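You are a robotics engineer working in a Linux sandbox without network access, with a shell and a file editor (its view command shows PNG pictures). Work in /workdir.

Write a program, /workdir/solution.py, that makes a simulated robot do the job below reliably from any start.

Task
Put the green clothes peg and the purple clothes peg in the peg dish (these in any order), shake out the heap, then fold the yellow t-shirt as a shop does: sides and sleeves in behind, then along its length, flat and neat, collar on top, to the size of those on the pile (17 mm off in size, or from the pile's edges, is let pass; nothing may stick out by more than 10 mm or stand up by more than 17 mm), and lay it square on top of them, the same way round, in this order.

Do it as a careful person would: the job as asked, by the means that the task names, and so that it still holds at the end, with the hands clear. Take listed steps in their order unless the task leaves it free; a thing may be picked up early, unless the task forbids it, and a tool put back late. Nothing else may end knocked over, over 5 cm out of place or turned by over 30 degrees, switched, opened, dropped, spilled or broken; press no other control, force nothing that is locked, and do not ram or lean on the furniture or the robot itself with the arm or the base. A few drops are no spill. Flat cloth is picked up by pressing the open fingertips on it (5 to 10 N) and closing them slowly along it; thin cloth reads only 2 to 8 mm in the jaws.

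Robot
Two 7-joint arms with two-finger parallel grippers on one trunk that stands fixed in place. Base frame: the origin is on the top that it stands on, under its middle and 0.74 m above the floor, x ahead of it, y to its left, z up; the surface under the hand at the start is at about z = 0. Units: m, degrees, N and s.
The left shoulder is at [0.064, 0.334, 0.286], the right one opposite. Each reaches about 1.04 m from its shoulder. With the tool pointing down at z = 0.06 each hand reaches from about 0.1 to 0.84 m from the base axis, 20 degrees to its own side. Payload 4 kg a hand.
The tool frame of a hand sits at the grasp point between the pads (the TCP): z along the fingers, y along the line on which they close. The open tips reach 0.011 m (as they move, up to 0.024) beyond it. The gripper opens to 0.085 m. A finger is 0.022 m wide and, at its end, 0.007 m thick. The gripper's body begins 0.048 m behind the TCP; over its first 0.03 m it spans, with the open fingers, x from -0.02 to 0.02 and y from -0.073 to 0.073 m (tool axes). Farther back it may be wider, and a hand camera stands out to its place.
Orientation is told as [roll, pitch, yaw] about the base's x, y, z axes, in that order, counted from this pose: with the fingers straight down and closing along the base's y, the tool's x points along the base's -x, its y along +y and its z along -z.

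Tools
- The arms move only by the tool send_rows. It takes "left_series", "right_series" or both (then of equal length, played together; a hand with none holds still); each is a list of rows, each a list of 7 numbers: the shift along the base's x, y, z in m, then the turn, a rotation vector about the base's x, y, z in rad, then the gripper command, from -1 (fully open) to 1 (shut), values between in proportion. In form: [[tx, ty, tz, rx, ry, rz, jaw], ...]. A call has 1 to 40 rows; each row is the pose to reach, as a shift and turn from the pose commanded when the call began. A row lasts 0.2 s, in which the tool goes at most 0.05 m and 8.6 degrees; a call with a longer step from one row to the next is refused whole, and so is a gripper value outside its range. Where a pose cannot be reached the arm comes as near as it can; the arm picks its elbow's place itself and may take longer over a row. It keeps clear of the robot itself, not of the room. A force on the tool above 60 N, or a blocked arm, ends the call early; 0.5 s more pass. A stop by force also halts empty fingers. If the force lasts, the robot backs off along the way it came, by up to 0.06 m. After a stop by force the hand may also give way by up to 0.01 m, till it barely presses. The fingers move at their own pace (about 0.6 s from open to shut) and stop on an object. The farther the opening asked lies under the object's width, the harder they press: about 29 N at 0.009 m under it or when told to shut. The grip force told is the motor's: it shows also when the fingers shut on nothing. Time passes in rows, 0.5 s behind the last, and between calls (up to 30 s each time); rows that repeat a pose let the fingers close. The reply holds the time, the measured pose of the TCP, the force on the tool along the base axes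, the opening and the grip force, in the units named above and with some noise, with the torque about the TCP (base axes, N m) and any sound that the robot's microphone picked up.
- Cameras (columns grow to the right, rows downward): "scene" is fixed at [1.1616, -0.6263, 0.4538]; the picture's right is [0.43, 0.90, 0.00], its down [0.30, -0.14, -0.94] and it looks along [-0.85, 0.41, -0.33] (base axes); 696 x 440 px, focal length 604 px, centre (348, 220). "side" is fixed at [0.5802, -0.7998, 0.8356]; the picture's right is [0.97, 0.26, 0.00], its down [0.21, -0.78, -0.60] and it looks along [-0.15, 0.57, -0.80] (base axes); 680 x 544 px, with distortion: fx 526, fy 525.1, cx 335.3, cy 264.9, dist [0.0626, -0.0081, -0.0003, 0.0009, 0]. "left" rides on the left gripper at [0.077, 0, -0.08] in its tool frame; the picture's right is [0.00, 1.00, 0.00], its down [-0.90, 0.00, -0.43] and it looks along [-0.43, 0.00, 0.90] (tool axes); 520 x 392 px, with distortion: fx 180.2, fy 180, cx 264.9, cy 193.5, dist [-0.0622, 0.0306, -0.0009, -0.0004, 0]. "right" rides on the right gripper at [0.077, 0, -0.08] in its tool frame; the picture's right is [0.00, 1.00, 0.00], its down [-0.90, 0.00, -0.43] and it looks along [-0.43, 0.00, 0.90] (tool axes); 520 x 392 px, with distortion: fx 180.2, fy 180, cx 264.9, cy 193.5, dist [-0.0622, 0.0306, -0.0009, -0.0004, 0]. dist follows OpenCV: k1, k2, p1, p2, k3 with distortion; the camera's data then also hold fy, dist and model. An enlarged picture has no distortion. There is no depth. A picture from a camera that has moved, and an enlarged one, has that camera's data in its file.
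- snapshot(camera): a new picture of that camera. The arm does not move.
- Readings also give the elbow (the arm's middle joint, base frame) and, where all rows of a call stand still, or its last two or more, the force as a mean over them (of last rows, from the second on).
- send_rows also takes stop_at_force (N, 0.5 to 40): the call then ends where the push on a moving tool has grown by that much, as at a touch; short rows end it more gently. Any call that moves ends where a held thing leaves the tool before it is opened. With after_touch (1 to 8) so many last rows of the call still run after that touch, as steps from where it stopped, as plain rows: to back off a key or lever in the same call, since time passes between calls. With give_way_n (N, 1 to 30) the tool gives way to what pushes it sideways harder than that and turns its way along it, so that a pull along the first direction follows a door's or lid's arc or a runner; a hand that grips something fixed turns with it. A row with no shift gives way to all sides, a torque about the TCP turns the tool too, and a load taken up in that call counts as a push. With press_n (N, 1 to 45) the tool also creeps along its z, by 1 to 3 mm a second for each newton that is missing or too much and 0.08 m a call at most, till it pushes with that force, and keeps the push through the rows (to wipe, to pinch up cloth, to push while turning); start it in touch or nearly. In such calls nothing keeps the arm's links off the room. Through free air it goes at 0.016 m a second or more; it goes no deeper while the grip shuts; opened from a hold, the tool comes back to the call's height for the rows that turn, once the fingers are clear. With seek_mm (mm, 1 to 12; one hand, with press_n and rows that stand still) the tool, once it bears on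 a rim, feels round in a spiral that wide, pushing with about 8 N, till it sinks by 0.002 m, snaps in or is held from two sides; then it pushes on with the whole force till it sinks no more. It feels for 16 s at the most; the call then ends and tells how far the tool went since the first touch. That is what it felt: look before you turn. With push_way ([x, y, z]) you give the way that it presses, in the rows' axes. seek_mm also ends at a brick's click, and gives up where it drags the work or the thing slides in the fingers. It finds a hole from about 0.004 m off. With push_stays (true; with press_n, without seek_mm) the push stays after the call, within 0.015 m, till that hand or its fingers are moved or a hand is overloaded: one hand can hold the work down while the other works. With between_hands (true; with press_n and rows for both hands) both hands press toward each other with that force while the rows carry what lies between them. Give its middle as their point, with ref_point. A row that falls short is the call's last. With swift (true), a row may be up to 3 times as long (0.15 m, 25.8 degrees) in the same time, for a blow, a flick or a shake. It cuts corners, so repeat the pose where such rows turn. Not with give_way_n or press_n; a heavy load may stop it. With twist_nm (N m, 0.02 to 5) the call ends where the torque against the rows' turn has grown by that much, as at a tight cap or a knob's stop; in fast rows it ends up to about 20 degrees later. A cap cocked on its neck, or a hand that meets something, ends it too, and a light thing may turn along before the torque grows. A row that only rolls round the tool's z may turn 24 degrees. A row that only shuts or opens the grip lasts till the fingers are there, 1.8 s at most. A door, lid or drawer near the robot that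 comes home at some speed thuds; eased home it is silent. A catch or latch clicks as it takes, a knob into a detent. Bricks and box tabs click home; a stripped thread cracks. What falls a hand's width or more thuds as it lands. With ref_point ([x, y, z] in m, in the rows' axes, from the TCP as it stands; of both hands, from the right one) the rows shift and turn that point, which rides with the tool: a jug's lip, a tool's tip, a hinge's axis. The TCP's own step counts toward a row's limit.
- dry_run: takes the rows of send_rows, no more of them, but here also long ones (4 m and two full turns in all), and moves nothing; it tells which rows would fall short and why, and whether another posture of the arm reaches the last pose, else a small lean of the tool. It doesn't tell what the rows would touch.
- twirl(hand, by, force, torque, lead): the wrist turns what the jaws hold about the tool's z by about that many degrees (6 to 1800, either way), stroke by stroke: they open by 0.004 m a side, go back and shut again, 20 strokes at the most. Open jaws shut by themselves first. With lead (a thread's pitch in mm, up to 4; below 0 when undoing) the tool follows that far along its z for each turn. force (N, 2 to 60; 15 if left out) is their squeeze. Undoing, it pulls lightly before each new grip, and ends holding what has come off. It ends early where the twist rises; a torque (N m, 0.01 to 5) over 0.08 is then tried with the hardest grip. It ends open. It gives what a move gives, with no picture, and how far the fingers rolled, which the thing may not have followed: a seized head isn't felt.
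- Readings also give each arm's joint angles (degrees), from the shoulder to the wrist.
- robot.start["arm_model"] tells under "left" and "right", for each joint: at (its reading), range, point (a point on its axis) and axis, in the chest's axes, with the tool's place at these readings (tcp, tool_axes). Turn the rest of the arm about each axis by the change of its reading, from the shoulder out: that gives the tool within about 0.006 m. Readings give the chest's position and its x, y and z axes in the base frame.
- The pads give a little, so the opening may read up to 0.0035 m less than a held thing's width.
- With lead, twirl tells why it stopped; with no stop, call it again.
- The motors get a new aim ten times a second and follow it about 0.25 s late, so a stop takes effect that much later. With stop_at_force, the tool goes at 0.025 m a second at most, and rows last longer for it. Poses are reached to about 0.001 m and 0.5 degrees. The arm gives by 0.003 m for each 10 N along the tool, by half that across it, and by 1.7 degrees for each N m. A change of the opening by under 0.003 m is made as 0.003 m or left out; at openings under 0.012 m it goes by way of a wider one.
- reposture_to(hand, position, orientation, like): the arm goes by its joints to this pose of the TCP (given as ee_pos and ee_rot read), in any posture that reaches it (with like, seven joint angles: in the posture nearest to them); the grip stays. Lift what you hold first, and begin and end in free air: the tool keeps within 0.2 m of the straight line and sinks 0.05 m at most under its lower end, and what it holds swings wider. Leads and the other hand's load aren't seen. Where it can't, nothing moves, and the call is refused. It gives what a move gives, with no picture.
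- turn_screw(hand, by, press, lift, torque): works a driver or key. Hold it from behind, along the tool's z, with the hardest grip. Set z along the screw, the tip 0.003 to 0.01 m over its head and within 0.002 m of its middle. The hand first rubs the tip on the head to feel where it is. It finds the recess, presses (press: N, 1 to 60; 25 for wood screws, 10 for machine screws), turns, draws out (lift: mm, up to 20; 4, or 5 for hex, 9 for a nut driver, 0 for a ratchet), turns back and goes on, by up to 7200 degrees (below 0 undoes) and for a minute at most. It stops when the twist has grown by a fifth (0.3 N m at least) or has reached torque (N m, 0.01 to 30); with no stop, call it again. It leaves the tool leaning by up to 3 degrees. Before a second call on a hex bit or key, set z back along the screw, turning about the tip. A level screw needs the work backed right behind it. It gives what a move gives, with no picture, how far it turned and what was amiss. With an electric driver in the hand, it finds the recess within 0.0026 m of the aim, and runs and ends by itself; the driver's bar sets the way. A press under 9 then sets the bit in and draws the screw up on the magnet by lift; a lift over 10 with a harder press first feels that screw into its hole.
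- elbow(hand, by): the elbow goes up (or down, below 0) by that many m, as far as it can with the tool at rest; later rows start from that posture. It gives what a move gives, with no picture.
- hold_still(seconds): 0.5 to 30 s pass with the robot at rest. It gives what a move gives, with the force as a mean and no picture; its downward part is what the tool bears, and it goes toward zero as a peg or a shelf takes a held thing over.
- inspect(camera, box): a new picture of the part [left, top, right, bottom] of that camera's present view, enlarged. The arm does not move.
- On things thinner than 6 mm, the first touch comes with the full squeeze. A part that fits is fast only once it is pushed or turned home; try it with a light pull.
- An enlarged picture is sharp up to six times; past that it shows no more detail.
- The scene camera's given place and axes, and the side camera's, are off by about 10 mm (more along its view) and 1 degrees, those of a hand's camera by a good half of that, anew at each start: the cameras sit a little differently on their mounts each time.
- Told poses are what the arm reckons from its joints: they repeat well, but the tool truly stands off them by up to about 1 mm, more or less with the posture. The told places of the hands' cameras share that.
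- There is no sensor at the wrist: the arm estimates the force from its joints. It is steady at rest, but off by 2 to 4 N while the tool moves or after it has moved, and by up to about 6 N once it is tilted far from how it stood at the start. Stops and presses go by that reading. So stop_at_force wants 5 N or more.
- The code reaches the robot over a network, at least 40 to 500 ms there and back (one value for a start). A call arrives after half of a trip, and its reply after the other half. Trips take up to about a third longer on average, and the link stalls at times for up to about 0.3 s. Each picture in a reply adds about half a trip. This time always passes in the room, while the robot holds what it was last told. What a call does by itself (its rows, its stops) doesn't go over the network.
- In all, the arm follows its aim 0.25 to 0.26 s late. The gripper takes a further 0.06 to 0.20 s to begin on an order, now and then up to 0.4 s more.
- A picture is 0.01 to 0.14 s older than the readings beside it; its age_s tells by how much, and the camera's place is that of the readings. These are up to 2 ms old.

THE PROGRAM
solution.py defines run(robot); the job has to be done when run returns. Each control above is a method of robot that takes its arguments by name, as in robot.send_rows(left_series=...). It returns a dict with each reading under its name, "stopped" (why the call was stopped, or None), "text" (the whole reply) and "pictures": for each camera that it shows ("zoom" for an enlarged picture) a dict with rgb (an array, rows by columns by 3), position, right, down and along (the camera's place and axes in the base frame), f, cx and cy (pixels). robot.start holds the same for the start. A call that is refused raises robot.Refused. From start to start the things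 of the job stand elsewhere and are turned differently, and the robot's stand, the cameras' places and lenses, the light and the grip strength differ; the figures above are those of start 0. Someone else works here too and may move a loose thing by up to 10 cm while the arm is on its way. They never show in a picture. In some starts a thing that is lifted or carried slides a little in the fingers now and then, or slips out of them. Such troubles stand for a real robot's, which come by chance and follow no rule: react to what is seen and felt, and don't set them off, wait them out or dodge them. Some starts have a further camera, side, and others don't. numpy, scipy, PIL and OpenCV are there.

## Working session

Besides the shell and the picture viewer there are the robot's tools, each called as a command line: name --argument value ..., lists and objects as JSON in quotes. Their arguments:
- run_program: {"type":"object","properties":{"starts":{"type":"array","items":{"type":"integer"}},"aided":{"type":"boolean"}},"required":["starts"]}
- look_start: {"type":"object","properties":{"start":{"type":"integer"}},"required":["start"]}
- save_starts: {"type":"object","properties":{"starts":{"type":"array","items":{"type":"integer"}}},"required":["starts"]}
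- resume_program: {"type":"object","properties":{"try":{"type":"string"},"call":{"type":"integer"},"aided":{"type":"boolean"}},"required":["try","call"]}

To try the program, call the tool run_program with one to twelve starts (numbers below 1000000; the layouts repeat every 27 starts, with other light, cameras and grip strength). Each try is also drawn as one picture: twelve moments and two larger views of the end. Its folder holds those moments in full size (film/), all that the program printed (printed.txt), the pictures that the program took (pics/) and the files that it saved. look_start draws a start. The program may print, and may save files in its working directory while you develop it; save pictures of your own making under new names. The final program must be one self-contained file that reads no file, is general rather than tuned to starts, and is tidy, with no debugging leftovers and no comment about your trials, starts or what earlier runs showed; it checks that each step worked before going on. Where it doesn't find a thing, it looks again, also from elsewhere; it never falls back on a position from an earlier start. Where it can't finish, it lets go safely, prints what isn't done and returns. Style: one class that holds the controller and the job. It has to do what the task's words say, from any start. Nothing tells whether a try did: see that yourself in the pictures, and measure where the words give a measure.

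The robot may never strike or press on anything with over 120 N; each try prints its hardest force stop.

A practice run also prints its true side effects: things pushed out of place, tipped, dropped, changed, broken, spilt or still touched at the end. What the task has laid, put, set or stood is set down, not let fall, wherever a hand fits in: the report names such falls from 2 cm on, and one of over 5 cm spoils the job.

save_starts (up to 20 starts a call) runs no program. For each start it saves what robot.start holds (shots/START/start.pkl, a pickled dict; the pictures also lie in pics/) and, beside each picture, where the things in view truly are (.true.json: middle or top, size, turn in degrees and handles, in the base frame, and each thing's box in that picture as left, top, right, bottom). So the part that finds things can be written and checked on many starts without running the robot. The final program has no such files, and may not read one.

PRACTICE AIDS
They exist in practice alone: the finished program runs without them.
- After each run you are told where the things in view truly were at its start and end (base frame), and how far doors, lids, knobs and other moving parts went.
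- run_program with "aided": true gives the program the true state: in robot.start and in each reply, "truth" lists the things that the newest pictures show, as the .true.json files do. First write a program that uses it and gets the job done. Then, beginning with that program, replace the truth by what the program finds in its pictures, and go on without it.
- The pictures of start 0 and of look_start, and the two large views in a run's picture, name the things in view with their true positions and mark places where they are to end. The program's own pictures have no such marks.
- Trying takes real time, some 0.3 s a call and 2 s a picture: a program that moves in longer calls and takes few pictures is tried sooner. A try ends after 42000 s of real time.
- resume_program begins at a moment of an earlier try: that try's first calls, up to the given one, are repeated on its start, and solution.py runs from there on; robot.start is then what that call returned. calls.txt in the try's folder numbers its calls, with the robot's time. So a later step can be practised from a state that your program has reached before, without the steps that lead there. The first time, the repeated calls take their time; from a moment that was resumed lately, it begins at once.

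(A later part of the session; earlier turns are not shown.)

```bash
cd /workdir && wc -l src/* && cat src/a_head.py src/b_arms.py
```

```text
   58 src/a_head.py
  180 src/b_arms.py
  186 src/c_vision.py
  186 src/d_things.py
  333 src/e_job.py
  295 src/f_cloth.py
   37 src/y_dev.py
   24 src/z_run.py
 1299 total
"""Puts two pegs in their dish, spreads a heaped t-shirt, folds it and lays it on the pile."""
import itertools
import re

import cv2
import numpy as np
from scipy import ndimage
from scipy.optimize import least_squares
from scipy.spatial.transform import Rotation
DEBUG = []  # DEV


# ---------------------------------------------------------------- plane geometry

CORNERS = np.array([[-1, -1], [1, -1], [1, 1], [-1, 1]]) / 2


def unit(v):
    return np.asarray(v, float) / max(np.linalg.norm(v), 1e-9)


def heading(v):
    return np.degrees(np.arctan2(v[1], v[0]))


def toward(angle):
    return np.array([np.cos(np.radians(angle)), np.sin(np.radians(angle))])


def wrap(angle):
    return (angle + 180) % 360 - 180


def outer(frame, points):
    """From a frame (x, y, heading of its y axis) to the base."""
    return frame[:2] + np.asarray(points, float) @ [toward(frame[2] - 90), toward(frame[2])]


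def inner(frame, points):
    """From the base to a frame."""
    return (np.asarray(points, float) - frame[:2]) @ np.transpose([toward(frame[2] - 90), toward(frame[2])])


def moved(frame, x=0.0, y=0.0, turn=0.0):
    return np.array([*outer(frame, (x, y)), frame[2] + turn])


def box_distance(frame, size, points):
    """How far points lie outside a rectangle round the frame's origin; below 0 inside."""
    over = np.abs(inner(frame, points)) - np.asarray(size) / 2
    return np.linalg.norm(np.maximum(over, 0), axis=-1) + np.minimum(over.max(-1), 0)


def tight_box(points):
    """Frame and size of the least rectangle round points, its y axis along the longer side."""
    centre, size, turn = cv2.minAreaRect(np.float32(points * 1000))
    return np.array([*np.divide(centre, 1000), turn + 90 * (size[0] < size[1])]), np.sort(size) / 1000


# ---------------------------------------------------------------- the arms
# A pose is [fingertip x, y, z, lean toward x, lean toward y, yaw, opening], in m and degrees.

HANDS = ('left', 'right')
SHOULDER = {'left': np.array([0.06, 0.33, 0.286]), 'right': np.array([0.06, -0.33, 0.286])}
UPPER_ARM, FOREARM, HAND = 0.421, 0.314, 0.333
OPEN = 0.085
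LENS = np.array([0.077, 0, -0.091])     # a hand's camera, in tool axes from the open fingertips
# Balls (x, y, z, radius) that enclose a hand, in tool axes from the fingertips, and the trunk.
HAND_BALLS = np.array([[0, 0, -0.035, 0.022], [0, 0.032, -0.08, 0.026], [0, -0.032, -0.08, 0.026],
                       [0, 0, -0.125, 0.042], [0, 0, -0.18, 0.045], [0, 0, -0.25, 0.047], [0, 0, -0.325, 0.058],
                       [0.08, 0, -0.108, 0.028], [-0.055, 0.025, -0.175, 0.024], [-0.055, -0.025, -0.175, 0.024]])
TRUNK_BALLS = np.array([[-0.1 * z, 0, z, 0.045 if z < 0.1 else 0.03] for z in np.arange(0.03, 0.9, 0.06)]
                       + [[0.06, y, z, 0.05 if z < 0.2 else 0.062]
                          for y in (-0.33, 0.33) for z in (0.04, 0.12, 0.2, 0.286)])
LEANS = np.array([(x, y) for x in range(-48, 49, 6) for y in range(-48, 49, 6) if np.hypot(x, y) < 50], float)


def pose(xy, z, closing, gap=0.0, lean=(0, 0)):
    """A pose whose fingers close along the heading `closing`."""
    return np.array([xy[0], xy[1], z, lean[0], lean[1], closing - 90, gap], float)


def changed(p, shift=(0, 0, 0), **new):
    p = p.copy()
    p[:3] += shift
    for name, value in new.items():
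        p[dict(xy=slice(0, 2), z=2, lean=slice(3, 5), yaw=5, gap=6)[name]] = value
    return p


REST = {'left': pose((0.40, 0.30), 0.34, 270, OPEN), 'right': pose((0.40, -0.30), 0.34, 270, OPEN)}
ASIDE = {'left': changed(REST['left'], xy=(0.30, 0.42)), 'right': changed(REST['right'], xy=(0.30, -0.42))}


def turn_of(p):
    zero = np.zeros(p.shape[:-1])
    return (Rotation.from_rotvec(np.stack([p[..., 4], -p[..., 3], zero], -1), degrees=True)
            * Rotation.from_rotvec(np.stack([zero, zero, p[..., 5]], -1), degrees=True))


def tool_axes(p):
    return turn_of(p).as_matrix() * [-1, 1, -1]


def tip_reach(gap):
    """How far the fingertips stand beyond the TCP at this opening."""
    return np.interp(gap, [0, 0.02, 0.04, 0.06, OPEN], [0.0243, 0.0236, 0.0215, 0.0179, 0.011])


def tcp_of(p):
    return p[:3] - tool_axes(p)[:, 2] * tip_reach(p[6])


def roll_of(hand, p):
    """The wrist's roll from the middle of its range."""
    return p[..., 5] - 180 - heading((p[..., :2] - SHOULDER[hand][:2]).T)


def shortfall(lack):
    """What is lacking, and a little for coming close to lacking something."""
    return np.maximum(lack, 0) + 0.06 * np.clip(lack + 0.02, 0, 0.02)


def overlap(a, b):
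    """By how much two sets of balls lack their clearance."""
    apart = np.linalg.norm(a[..., :, None, :3] - b[..., None, :, :3], axis=-1) - a[..., :, None, 3] - b[..., None, :, 3]
    return shortfall(0.02 - apart.min((-1, -2)))


def arm_model(hand, poses):
    """How far each pose is from what the arm can do (m), and the balls that enclose the arm there."""
    axes, shoulder = tool_axes(poses), SHOULDER[hand]
    wrist = poses[:, :3] - HAND * axes[:, :, 2]
    out = wrist - shoulder
    far, level = np.linalg.norm(out, axis=1), np.hypot(out[:, 0], out[:, 1]) + 1e-9
    pitch = np.arctan2(out[:, 2], level) + np.arccos(
        np.clip((far ** 2 + UPPER_ARM ** 2 - FOREARM ** 2) / (2 * far * UPPER_ARM), -1, 1))
    elbow = shoulder + UPPER_ARM * np.c_[out[:, :2] * (np.cos(pitch) / level)[:, None], np.sin(pitch)]
    forearm = (wrist - elbow) / np.linalg.norm(wrist - elbow, axis=1)[:, None]
    bend = np.degrees(np.arccos(np.clip((forearm * axes[:, :, 2]).sum(1), -1, 1)))
    hinge = np.cross(forearm, axes[:, :, 2])
    hinge *= (np.sign(hinge[:, 1] * out[:, 0] - hinge[:, 0] * out[:, 1]) / (np.linalg.norm(hinge, axis=1) + 1e-9))[:, None]
    roll = np.degrees(np.arccos(np.clip(-(hinge * axes[:, :, 1]).sum(1), -1, 1)))
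    links = [wrist + (elbow - wrist) * k for k in (0.25, 0.5, 0.75, 1)] + [elbow + (shoulder - elbow) * k for k in (0.2, 0.4, 0.6)]
    centres = np.concatenate([poses[:, None, :3] + HAND_BALLS[:, :3] @ axes.transpose(0, 2, 1), np.stack(links, 1)], 1)
    radii = np.r_[HAND_BALLS[:, 3], 0.045, 0.045, 0.048, 0.06, 0.048, 0.048, 0.048]
    balls = np.concatenate([centres, np.broadcast_to(radii[:, None], centres.shape[:2] + (1,))], 2)
    lack = np.array([far - 0.714, 0.26 - far, 0.138 - level, 0.002 * (bend - 108), 0.002 * (12 - bend),
                     0.002 * (roll - 160), 0.012 - (centres[:, 1:, 2] - radii[1:]).min(1)])
    return shortfall(lack).sum(0) + overlap(balls, TRUNK_BALLS), balls


def ease(poses, firm=False):
    """Cost and poses with the least leans that let the hands be there together. Firm: keep both fingertips level."""
    best = {}
    for hand, p in poses.items():
        tries = np.tile(p, (len(LEANS), 1))
        tries[:, 3:5] += LEANS @ [toward(p[5] + 90), toward(p[5])]
        lack, balls = arm_model(hand, tries)
        cost = 40 * lack + (1 + firm) * (np.hypot(*LEANS.T) / 400 + (LEANS ** 2).sum(1) / 20000) + firm * np.abs(LEANS[:, 0]) / 15
        keep = np.argsort(cost)[:40]
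        best[hand] = tries[keep], cost[keep], balls[keep]
    if len(best) == 1:
        return best[hand][1][0], {hand: best[hand][0][0]}
    (left, left_cost, left_balls), (right, right_cost, right_balls) = best['left'], best['right']
    cost = left_cost[:, None] + right_cost
    if overlap(left_balls[0], right_balls[0]):
        cost += 40 * overlap(left_balls[:, None], right_balls[None])
    i, j = np.unravel_index(cost.argmin(), cost.shape)
    return cost[i, j], {'left': left[i], 'right': right[j]}


def between(path, step=0.04, turn=10):
    """A path (a list of poses by hand) cut into steps."""
    dense = [path[0]]
    for a, b in zip(path, path[1:]):
        count = 1 + int(max(max(np.linalg.norm(b[h][:3] - a[h][:3]) / step,
                                np.linalg.norm(b[h][3:6] - a[h][3:6]) / turn) for h in a))
        dense += [{h: a[h] + (b[h] - a[h]) * k / count for h in a} for k in range(1, count + 1)]
    return dense


def strain(path):
    """The most by which the arms fall short or come too near each other along a path."""
    dense = between(path)
    arms = [arm_model(hand, np.array([step[hand] for step in dense])) for hand in dense[0]]
    return (sum(arm[0] for arm in arms) + (overlap(arms[0][1], arms[1][1]) if len(arms) > 1 else 0)).max()


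def share(tracks, hands=HANDS, firm=(0,), flips=(0, 180)):
    """Cost and path of the easiest way to give each track (a list of poses) to a hand."""
    best = np.inf, None
    for names in itertools.permutations(hands, len(tracks)):
        for turns in itertools.product(flips, repeat=len(tracks)):
            given = {hand: np.array(track) for hand, track in zip(names, tracks)}
            for (hand, track), turn in zip(given.items(), turns):
                roll = roll_of(hand, track[0])
                track[:, 5] += wrap(roll + turn) - roll
            roll = [np.abs(roll_of(hand, track)).max() for hand, track in given.items()]
            far = sum(np.linalg.norm(track[0, :3] - SHOULDER[hand]) for hand, track in given.items())
            cost, path = sum(roll) / 5000 + (max(roll) > 175) * 100 + far / 5 * (len(tracks) == 1), []
            for k in range(len(tracks[0])):
                if cost >= best[0]:
                    break
                more, poses = ease({hand: track[k] for hand, track in given.items()}, k in firm)
                cost, path = cost + more, path + [poses]
            else:
                best = min(best, (cost + 40 * strain(path), path), key=lambda found: found[0])
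    return best


def carry(track):
    """Cost and path of the easiest way for one hand to follow a track while what it holds stays level."""
    best = np.inf, None
    for hand, turn in itertools.product(HANDS, (0, 180)):
        poses = np.array(track)
        poses[:, 5] += wrap(roll_of(hand, poses[0]) + turn) - roll_of(hand, poses[0])
        tries = np.repeat(poses[:, None], len(LEANS), 1)
        for p in tries:
            p[:, 3:5] = LEANS @ [toward(p[0, 5] + 90), toward(p[0, 5])] / 2
        roll = np.abs(roll_of(hand, poses)).max()
        cost = (sum(40 * arm_model(hand, p)[0] for p in tries) + np.hypot(*LEANS.T) / 400 + np.abs(LEANS[:, 0]) / 200
                + roll / 5000 + (roll > 165) * 100)
        best = min(best, (cost.min(), [{hand: p} for p in tries[:, cost.argmin()]]), key=lambda found: found[0])
    return best


def viewpoints(hand, point, distance):
    """Poses from which the clear part of the hand's picture is centred on a point, and how awkward each is."""
    out = heading(point[:2] - SHOULDER[hand][:2])
    poses = np.array([pose((0, 0), 0, out + yaw + 90, OPEN, toward(out) * tilt + toward(out + yaw + 180) * 8)
                      for yaw in range(30, 331, 15) for tilt in range(-24, 50, 4)])
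    axes = tool_axes(poses)
    sight = axes @ unit([-0.14, 0, 1])
    poses[:, :3] = point - distance * sight - axes @ LENS
    lack, balls = arm_model(hand, poses)
    return poses, 40 * lack + np.degrees(np.arccos(np.clip(-sight[:, 2], -1, 1))) / 100, balls
```

```bash
cd /workdir && cat src/c_vision.py
```

```text
# ---------------------------------------------------------------- pictures


def camera_of(picture, fix):
    """Place and axes of a camera, put right by a shift and a turn in its own axes."""
    axes = np.array([picture['right'], picture['down'], picture['along']], float)
    return picture['position'] + fix[:3] @ axes, Rotation.from_rotvec(fix[3:]).as_matrix() @ axes


def raster(centre, half, cell):
    """The base's x and y at each cell of a square map."""
    steps = np.arange(-half, half, cell)
    return np.stack(np.meshgrid(centre[0] + steps, centre[1] + steps), -1)


def top_view(picture, fix, cells, z):
    """What a picture shows at the cells of a map at height z, and where it shows anything."""
    place, axes = camera_of(picture, fix)
    rays = (np.dstack([cells, np.full(cells.shape[:2], z)]) - place) @ axes.T
    x, y = (rays[..., k] / np.maximum(rays[..., 2], 1e-3) for k in (0, 1))
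    fingers = (y > 0.11 + 0.8 * picture['gap']) & (np.abs(x) < 0.28 + 7 * picture['gap'])
    seen = (np.abs(x) < 1.5) & (y > -1.2) & (y < 0.33) & ~fingers
    x, y = x * seen, y * seen
    if picture.get('dist') is not None:
        k1, k2, p1, p2, k3 = picture['dist']
        r = x * x + y * y
        x, y = x * k + 2 * p1 * x * y + p2 * (r + 2 * x * x), y * k + p1 * (r + 2 * y * y) + 2 * p2 * x * y
    u, v = picture['cx'] - 0.5 + picture['f'] * x, picture['cy'] - 0.5 + picture.get('fy', picture['f']) * y
    rows, columns = picture['rgb'].shape[:2]
    seen &= (u > 1) & (v > 1) & (u < columns - 2) & (v < rows - 2)
    colour = cv2.remap(np.float32(picture['rgb']), np.float32(u), np.float32(v), cv2.INTER_LINEAR)
    return colour * seen[..., None], seen


def blur(image, sigma):
    return cv2.GaussianBlur(np.float32(image), (0, 0), sigma)


def disc(radius):
    return cv2.getStructuringElement(cv2.MORPH_ELLIPSE, (2 * radius + 1,) * 2)


def opened(mask, radius):
    return cv2.morphologyEx(np.uint8(mask), cv2.MORPH_OPEN, disc(radius)) > 0


def closed(mask, radius):
    return cv2.morphologyEx(np.uint8(mask), cv2.MORPH_CLOSE, disc(radius)) > 0


def largest(mask):
    labels, count = ndimage.label(mask)
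    return labels == 1 + np.bincount(labels.ravel())[1:].argmax() if count else mask


def grain(colour, seen):
    """The fine texture of a top view, of equal contrast everywhere."""
    grey = np.log(colour.mean(2) + 8)
    fine = blur(grey, 0.8) - blur(grey, 3)
    return np.float32(fine / np.sqrt(blur(fine ** 2, 8) + 1e-4) * (cv2.erode(np.uint8(seen), disc(5)) > 0))


def grain_matches(a, b, half=12, reach=14):
    """Cells (column, row) of two grain maps that show the same spot."""
    found, edge = [], half + reach
    for row, column in itertools.product(range(edge, len(a) - edge, 2 * half), repeat=2):
        patch = a[row - half:row + half, column - half:column + half]
        if not patch.all() or not b[row, column]:
            continue
        score = cv2.matchTemplate(b[row - edge:row + edge, column - edge:column + edge], patch, cv2.TM_CCORR_NORMED)
        j, i = np.unravel_index(score.argmax(), score.shape)
        if score[j, i] > 0.55 and min(i, j) > 0 and max(i, j) < 2 * reach and np.sort(score, None)[-25] < 0.5 * score[j, i]:
            peak = [(v[0] - v[2]) / (2 * (v[0] - 2 * v[1] + v[2])) for v in (score[j, i - 1:i + 2], score[j - 1:j + 2, i])]
            found.append([column, row, column + i - reach + peak[0], row + j - reach + peak[1]])
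    return np.reshape(found, (-1, 2, 2))


def calibrate(shots, cell=0.002):
    """The fixes of the hands' cameras under which all their pictures of the counter agree."""
    cells, fixes = raster((0.35, 0), 0.6, cell), np.zeros((2, 6))
    for _ in range(2):
        grains = [grain(*top_view(picture, fixes[HANDS.index(hand)], cells, 0)) for hand, picture in shots]
        sights = []
        for pair in itertools.combinations(range(len(shots)), 2):
            spots = cells[0, 0] + (grain_matches(grains[pair[0]], grains[pair[1]]) - 0.5) * cell
            for side, (hand, picture) in enumerate(shots[k] for k in pair):
                place, axes = camera_of(picture, fixes[HANDS.index(hand)])
                sights.append((HANDS.index(hand), picture, (np.c_[spots[:, side], np.zeros(len(spots))] - place) @ axes.T))

        def misfit(values):
            hits = []
            for k, picture, rays in sights:
                place, axes = camera_of(picture, values.reshape(2, 6)[k])
                rays = rays @ axes
                hits.append(place[:2] - rays[:, :2] * place[2] / rays[:, 2:])
            return np.r_[(np.vstack(hits[::2]) - np.vstack(hits[1::2])).ravel(), values * 0.05]

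        fit = least_squares(misfit, fixes.ravel(), loss='cauchy', f_scale=0.001)
        fixes = fit.x.reshape(2, 6)
    errors = np.abs(fit.fun[:-12])
    return dict(zip(HANDS, fixes)), int((errors < 0.002).sum() // 2), np.median(errors) if len(errors) else 1.0


def find_counter(views, cells):
    """Frame and size of the rectangle in which the top views agree, and the cells where it is bare."""
    grains = [grain(colour, seen) for colour, seen in views]
    agree = np.max([blur(a * b, 6) for a, b in itertools.combinations(grains, 2)], 0)
    bare = largest(opened(agree > 0.45, 10))
    frame, size = tight_box(cells[bare])
    return frame, size - 0.02, bare


def tinted(colour, name):
    """Where a top view, balanced so that the counter is grey, has this colour."""
    r, g, b = np.moveaxis(blur(colour, 0.7) + 0.02, 2, 0)
    yellow = (b < g * np.clip(0.22 + 0.37 * g, 0.55, 0.8)) & (g > r * (0.45 + 0.5 * b / g)) & (g < 1.12 * r) & (g > 0.22)
    return {'yellow': yellow,
            'blue': (r < 0.62 * b) & (g > 1.25 * r) & (b > 1.1 * g) & (b > 0.2),
            'green': (r < 0.7 * g) & (b < 0.8 * g) & (g > 0.25),
            'purple': (g < 0.68 * b) & (r > 1.2 * g) & (r < 0.95 * b) & (b > 0.25),
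            'red': (g < 0.5 * r) & (b < 0.55 * r) & (r > 0.3),
            'brown': (b < 0.66 * r) & (g < 0.88 * r) & (b < g) & ~yellow}[name]


def straighten(frame, points, band):
    """Frame and size of a four-sided patch: its y axis midway between the long sides, its origin in the middle."""
    for _ in range(3):
        x, y = inner(frame, points).T
        levels = np.linspace(*(y.min() + np.ptp(y) * np.array(band)), 12)
        sides = np.array([np.percentile(x[np.abs(y - level) < 0.005], (0.5, 99.5)) for level in levels])
        slope, middle = np.polyfit(levels, sides.mean(1), 1)
        frame = moved(frame, middle, (y.min() + y.max()) / 2, -np.degrees(np.arctan(slope)))
    return frame, np.array([np.median(np.diff(sides)), np.ptp(y)])


def find_pile(points):
    """Frame (y toward the collar, whose tips stand out from that end) and size of the pile's top."""
    frame, size = straighten(tight_box(points)[0], points, (0.15, 0.8))
    y = inner(frame, points)[:, 1]
    if (y > size[1] / 2 - 0.012).sum() > (y < 0.012 - size[1] / 2).sum():
        frame = moved(frame, turn=180)
    frame = straighten(frame, points, (0.12, 0.82))[0]
    return frame, np.ptp(inner(frame, points), axis=0)


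def find_dish(colour, seen, cells, guess=None):
    """Frame of the rim that is whiter than its surroundings, and how clearly: about a quarter for each side."""
    white = blur(np.log(colour.min(2) + 0.05), 0.7)
    weight = np.float32(seen & ~ndimage.binary_dilation(tinted(colour, 'green') | tinted(colour, 'purple'), iterations=2))
    spread = np.linspace(-0.36, 0.36, 24)[:, None]
    sides = [(normal * DISH / 2 + spread * normal[::-1] * DISH, normal) for normal in np.array([[1, 0], [-1, 0], [0, 1], [0, -1]])]
    bands = np.array([[edge + normal * out for out in (-0.002, 0.003, -0.01)] for edge, normal in sides])

    def clearness(frames):
        axes = np.stack([toward(frames[:, 2] - 90).T, toward(frames[:, 2]).T], 1)
        spots = np.float32((frames[:, None, :2] + bands.reshape(-1, 2) @ axes - cells[0, 0]) * 1000)
        value, known = (cv2.remap(image, spots, None, cv2.INTER_LINEAR).reshape(-1, *bands.shape[:3]) for image in (white, weight))
        known = known[:, :, 0] * known[:, :, 1]
        outside, inside = (((value[:, :, 0] - value[:, :, k]) * known).sum(-1) / (known.sum(-1) + 1) for k in (1, 2))
        rough = (np.abs(np.diff(value[:, :, 0])) * known[..., 1:] * known[..., :-1]).mean(-1)
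        return (np.minimum(outside - rough, 0.2) * 5 + 0.03 * outside + 0.2 * np.minimum(inside, 0.1)).mean(1)

    if guess is None:
        pale = cv2.erode(np.where(weight > 0, white, 9).astype('f4'), disc(12)) > np.percentile(white[seen], 90) - 1.3
        places = np.vstack([cells[0, 0], cells[::3, ::3][(pale & seen)[::3, ::3]]])
        tries = np.vstack([np.c_[places, np.full(len(places), angle)] for angle in range(0, 180, 5)])
        scores = np.concatenate([clearness(part) for part in np.array_split(tries, len(tries) // 5000 + 1)])
        guess = tries[np.argsort(-scores)[:20], None]
    tries = guess + np.array([*itertools.product(*[np.arange(-3, 4) / 1000] * 2, range(-3, 4))])
    scores = clearness(tries.reshape(-1, 3))
    return tries.reshape(-1, 3)[scores.argmax()], scores.max()


def find_peg(colour, cells, name, allowed):
    """Frame (y along it) and points of the peg of this colour, or None."""
    labels, count = ndimage.label(closed(opened(tinted(colour, name) & allowed, 1), 3))
    for label in 1 + np.argsort(-np.bincount(labels.ravel())[1:]):
        points = cells[labels == label]
        frame, size = tight_box(points)
        if 0.05 < size[1] < 0.095 and 0.007 < size[0] < 0.035:
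            frame[2] = heading(np.linalg.eigh(np.cov(points.T))[1][:, 1])
            return moved(frame, np.mean(np.percentile(inner(frame, points)[:, 0], (5, 95)))), points
    return None
```

```bash
cd /workdir && cat src/d_things.py
```

```text
# ---------------------------------------------------------------- the things

BOARD_TOP, PILE_TOP, DISH_FLOOR, DISH_RIM = 0.012, 0.054, 0.004, 0.030
BOARD, PILE, DISH = (0.24, 0.36), (0.189, 0.229), (0.08, 0.11)
PEGS = ('green', 'purple')
FEET = np.array([[0, 0], [0.06, 0.33], [0.06, -0.33]])      # where the robot stands on the counter


def mirrored(half):
    return np.vstack([half, np.array(half)[::-1] * [-1, 1]])


def along(polygon, step):
    """Points about `step` apart along a line of points."""
    run = np.r_[0, np.cumsum(np.linalg.norm(np.diff(polygon, axis=0), axis=1))]
    return np.transpose([np.interp(np.arange(0, run[-1], step), run, values) for values in np.transpose(polygon)])


# The shirt lying flat, from the middle of its hem, and as it lies when it has been drawn out by its cuffs.
SHIRT = mirrored([(0, 0), (0.155, 0), (0.16, 0.255), (0.20, 0.255), (0.245, 0.325), (0.135, 0.40), (0.05, 0.44), (0, 0.43)])
DRAPED = mirrored([(0, -0.01), (0.23, -0.01), (0.23, 0.06), (0.17, 0.09), (0.17, 0.32), (0, 0.32)])
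HEM, LENGTH = 0.31, 0.44
INSET = 0.024       # how much cloth a pinch gathers from an edge


# ---------------------------------------------------------------- the shirt's outline


def outline_of(mask, cells):
    """Points 2 mm apart round a patch, anticlockwise."""
    contour = max(cv2.findContours(np.uint8(mask), cv2.RETR_EXTERNAL, cv2.CHAIN_APPROX_NONE)[0], key=len)[:, 0]
    points = along(ndimage.gaussian_filter1d(cells[contour[:, 1], contour[:, 0]], 1.5, axis=0, mode='wrap'), 0.002)
    return points if cv2.contourArea(np.float32(points), True) > 0 else points[::-1]


def depth_in(polygon, points):
    """How far points lie inside a polygon; below 0 outside."""
    polygon = np.float32(polygon * 1000)
    return np.array([cv2.pointPolygonTest(polygon, (x * 1000, y * 1000), True) for x, y in points]) / 1000


def corners_of(outline, reach=16):
    """Indices of an outline's convex corners, and its inner angle everywhere."""
    angle = (heading((np.roll(outline, reach, 0) - outline).T) - heading((np.roll(outline, -reach, 0) - outline).T)) % 360
    return np.flatnonzero((angle == ndimage.minimum_filter1d(angle, 2 * reach + 1, mode='wrap')) & (angle < 140)), angle


def seam_strength(edge, colour, cells):
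    """How clearly a dark line of stitches runs a finger's width inside a stretch of outline."""
    inward = toward(heading((edge[10:] - edge[:-10]).T) + 90).T
    spots = edge[5:-5, None] + inward[:, None] * np.arange(0.003, 0.028, 0.001)[:, None]
    shade = cv2.remap(np.float32(np.log(colour[..., :2].mean(2) + 0.05)), np.float32((spots - cells[0, 0]) * 1000), None, cv2.INTER_LINEAR)
    shade = ndimage.uniform_filter1d(shade, 15, axis=0)
    return np.median((np.minimum(shade[:, :-8], shade[:, 8:]) - shade[:, 4:-4]).max(1))


def find_hem(outline, colour, cells):
    """The stretch of outline between two corners that is as long, straight and stitched as the hem, or None."""
    corners, angle = corners_of(outline)
    best = 2.5, None
    for i, j in itertools.permutations(corners, 2):
        edge = np.roll(outline, -i, 0)[:(j - i) % len(outline) + 1]
        length, span = 0.002 * len(edge), np.linalg.norm(edge[-1] - edge[0])
        if span > 0.18 and length < HEM + 0.07:
            cost = (abs(length - HEM) / 0.05 + (length - span) / 0.05 + (abs(angle[i] - 90) + abs(angle[j] - 90)) / 80
                    + 2 - min(seam_strength(edge, colour, cells) / 0.03, 2))
            DEBUG.append((round(cost, 2), round(length, 3), round(span, 3), int(angle[i]), int(angle[j]), round(float(seam_strength(edge, colour, cells)), 3)))  # DEV
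            best = min(best, (cost, edge), key=lambda found: found[0])
    return best[1]


def fit_edges(outline, start, points):
    """The frame near `start` in which points lie best on an outline."""
    def placed(values):
        return moved(start, *(values - 1) * [0.1, 0.1, 30])
    return placed(least_squares(lambda values: depth_in(outline, outer(placed(values), points)), np.ones(3),
                                loss='cauchy', f_scale=0.004, diff_step=0.004).x)


def fit_shirt(outline):
    """The frame in which the flat shirt fits an outline best."""
    edge = along(SHIRT, 0.015)
    middle = outline.mean(0)
    tries = [moved(np.array([*middle, angle]), *-edge.mean(0)) for angle in range(0, 360, 10)]
    frame = min(tries, key=lambda frame: np.abs(depth_in(outline, outer(frame, edge))).mean())
    return fit_edges(outline, frame, edge[np.abs(edge[:, 0]) < 0.165])


def stretch_between(outline, a, b):
    """The outline from its corner nearest a to its corner nearest b."""
    corners = corners_of(outline)[0]
    i, j = (corners[np.linalg.norm(outline[corners] - point, axis=1).argmin()] for point in (a, b))
    return np.roll(outline, -i, 0)[:(j - i) % len(outline) + 1]


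def edge_grip(outline, point, inward, inset=INSET):
    """The frame `inset` inside the outline's edge, on the line through a point; its y axis points into the cloth."""
    frame = np.array([*point[:2], inward])
    x, y = inner(frame, outline).T
    near = (np.abs(x) < 0.004) & (np.abs(y) < 0.05)
    return moved(frame, 0, (y[near].min() if near.any() else 0) + inset)


def hem_grips(outline, hem):
    """Grips on the hem's left and right corner, as seen looking into the cloth."""
    return [edge_grip(outline, hem[k], heading(b - a) + 90) for k, a, b in ((7, hem[4], hem[30]), (-8, hem[-31], hem[-5]))]


def tip_grips(outline, rank):
    """Grips on two corners of the outline that lie far apart, the one farther from the robot first."""
    corners = outline[corners_of(outline, 8)[0]]
    pairs = sorted(itertools.combinations(corners if len(corners) > 1 else outline[::20], 2), key=lambda ab: -np.linalg.norm(ab[0] - ab[1]))
    a, b = sorted(pairs[rank % len(pairs)], key=lambda point: -np.linalg.norm(point))
    grips = []
    for tip, other in (a, b), (b, a):
        close = outline[np.linalg.norm(outline - tip, axis=1) < 0.03]
        grips.append(edge_grip(outline, close.mean(0), heading(other - tip), INSET + 0.004))
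    return grips


# ---------------------------------------------------------------- ways of the fingertips with cloth


def pair_track(grips, middle, turn, span, z):
    """Poses for two hands that took these grips, with the line between them turned, moved and `span` long."""
    line = toward(heading(grips[1][:2] - grips[0][:2]) + turn)
    return [pose(middle + line * side * span / 2, z, grip[2] + turn) for side, grip in zip((-1, 1), grips)]


def lay_tracks(grips, site, span, drop, height):
    """Lifts cloth by two grips and draws it out down the y axis of a site, the first grip on the left."""
    middle, gap = (grips[0][:2] + grips[1][:2]) / 2, np.linalg.norm(grips[1][:2] - grips[0][:2])
    turn = wrap(site[2] - 90 - heading(grips[1][:2] - grips[0][:2]))
    top = outer(site, (0, drop + 0.04))
    steps = [(middle + (top - middle) * k, turn * k, gap, z) for k, z in ((0, 0), (0.1, 0.5 * height), (0.5, height), (1, height))]
    steps += [(outer(site, (0, y)), turn, span, z)
              for y, z in ((drop + 0.04, height), (drop + 0.04, drop + 0.03), (0.6 * drop, 0.57 * drop), (0.04, 0.025), (0, 0.005), (-0.035, 0.005))]
    return list(zip(*[pair_track(grips, *step) for step in steps]))


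def fold_track(grip, reach, z, rise=0.75):
    """Carries a grip over in an arc to where it lands, `reach` along its y axis and at height z."""
    return [pose(outer(grip, (0, reach * k)), z * k + rise * reach / 2 * up, grip[2], 0, -toward(grip[2]) * lean)
            for k, up, lean in ((0, 0, 0), (0.17, 0.72, 0), (0.5, 1, 0), (0.85, 0.62, 10), (1, 0, 15))]


def side_grips(outline, shirt, side):
    """Grips on the hem corner and on the cuff of one side (-1 left, 1 right) of a shirt that lies flat."""
    x, y = inner(shirt, outline).T
    corner, cuff = (side * x - y).argmax(), (side * x - np.maximum(0.24 - y, 0) + 0.1 * y).argmax()
    return [edge_grip(outline, outer(shirt, (x[k], y[k] + shift)), shirt[2] + side * 90, inset)
            for k, shift, inset in ((corner, 0.014, 0.02), (cuff, -0.012, INSET))]


def side_tracks(shirt, grips, line):
    """Folds a side in on a line (x in the shirt's frame)."""
    return [fold_track(grip, 2 * abs(inner(shirt, grip[:2])[0] - line), 0.009) for grip in grips]


def collar_grips(outline, strip, inset):
    return [edge_grip(outline, outer(strip, (x, LENGTH - 0.02)), strip[2] + 180, inset) for x in (-0.068, 0.068)]


def collar_tracks(strip, grips, line):
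    """Folds the collar end back on a line (y in the strip's frame)."""
    return [fold_track(grip, 2 * (inner(strip, grip[:2])[1] - line), 0.018, 0.62) for grip in grips]


def drag_track(grip, goal, run_in, trail=0.13):
    """Pulls a folded shirt by a grip at its front like a trailer, so that it comes straight onto the pile at the end."""
    start, stage = outer(grip, (0, trail)), outer(goal, (0, run_in + trail))
    first = wrap(heading(start - stage) - grip[2])
    second = wrap(goal[2] - grip[2] - first)
    track = [pose(grip, 0, grip[2])]
    for pivot, angle, turn in (start, grip[2], first), (stage, grip[2] + first, second):
        for now in np.linspace(angle, angle + turn, 2 + int(abs(turn) / 30)):
            track.append(pose(pivot - trail * toward(now), 0.06, now))
    return track + [pose(outer(goal, (0, y)), PILE_TOP + z, track[-1][5] + 90) for y, z in ((0.22, 0.05), (0.06, 0.04), (0, 0.008))]


def packet_of(outline, collar):
    """Frame and size of the folded shirt, whose collar is about toward this heading."""
    frame = tight_box(outline)[0]
    frame[2] += 90 * np.round((collar - frame[2]) / 90)
    return straighten(frame, outline, (0.15, 0.8))
```

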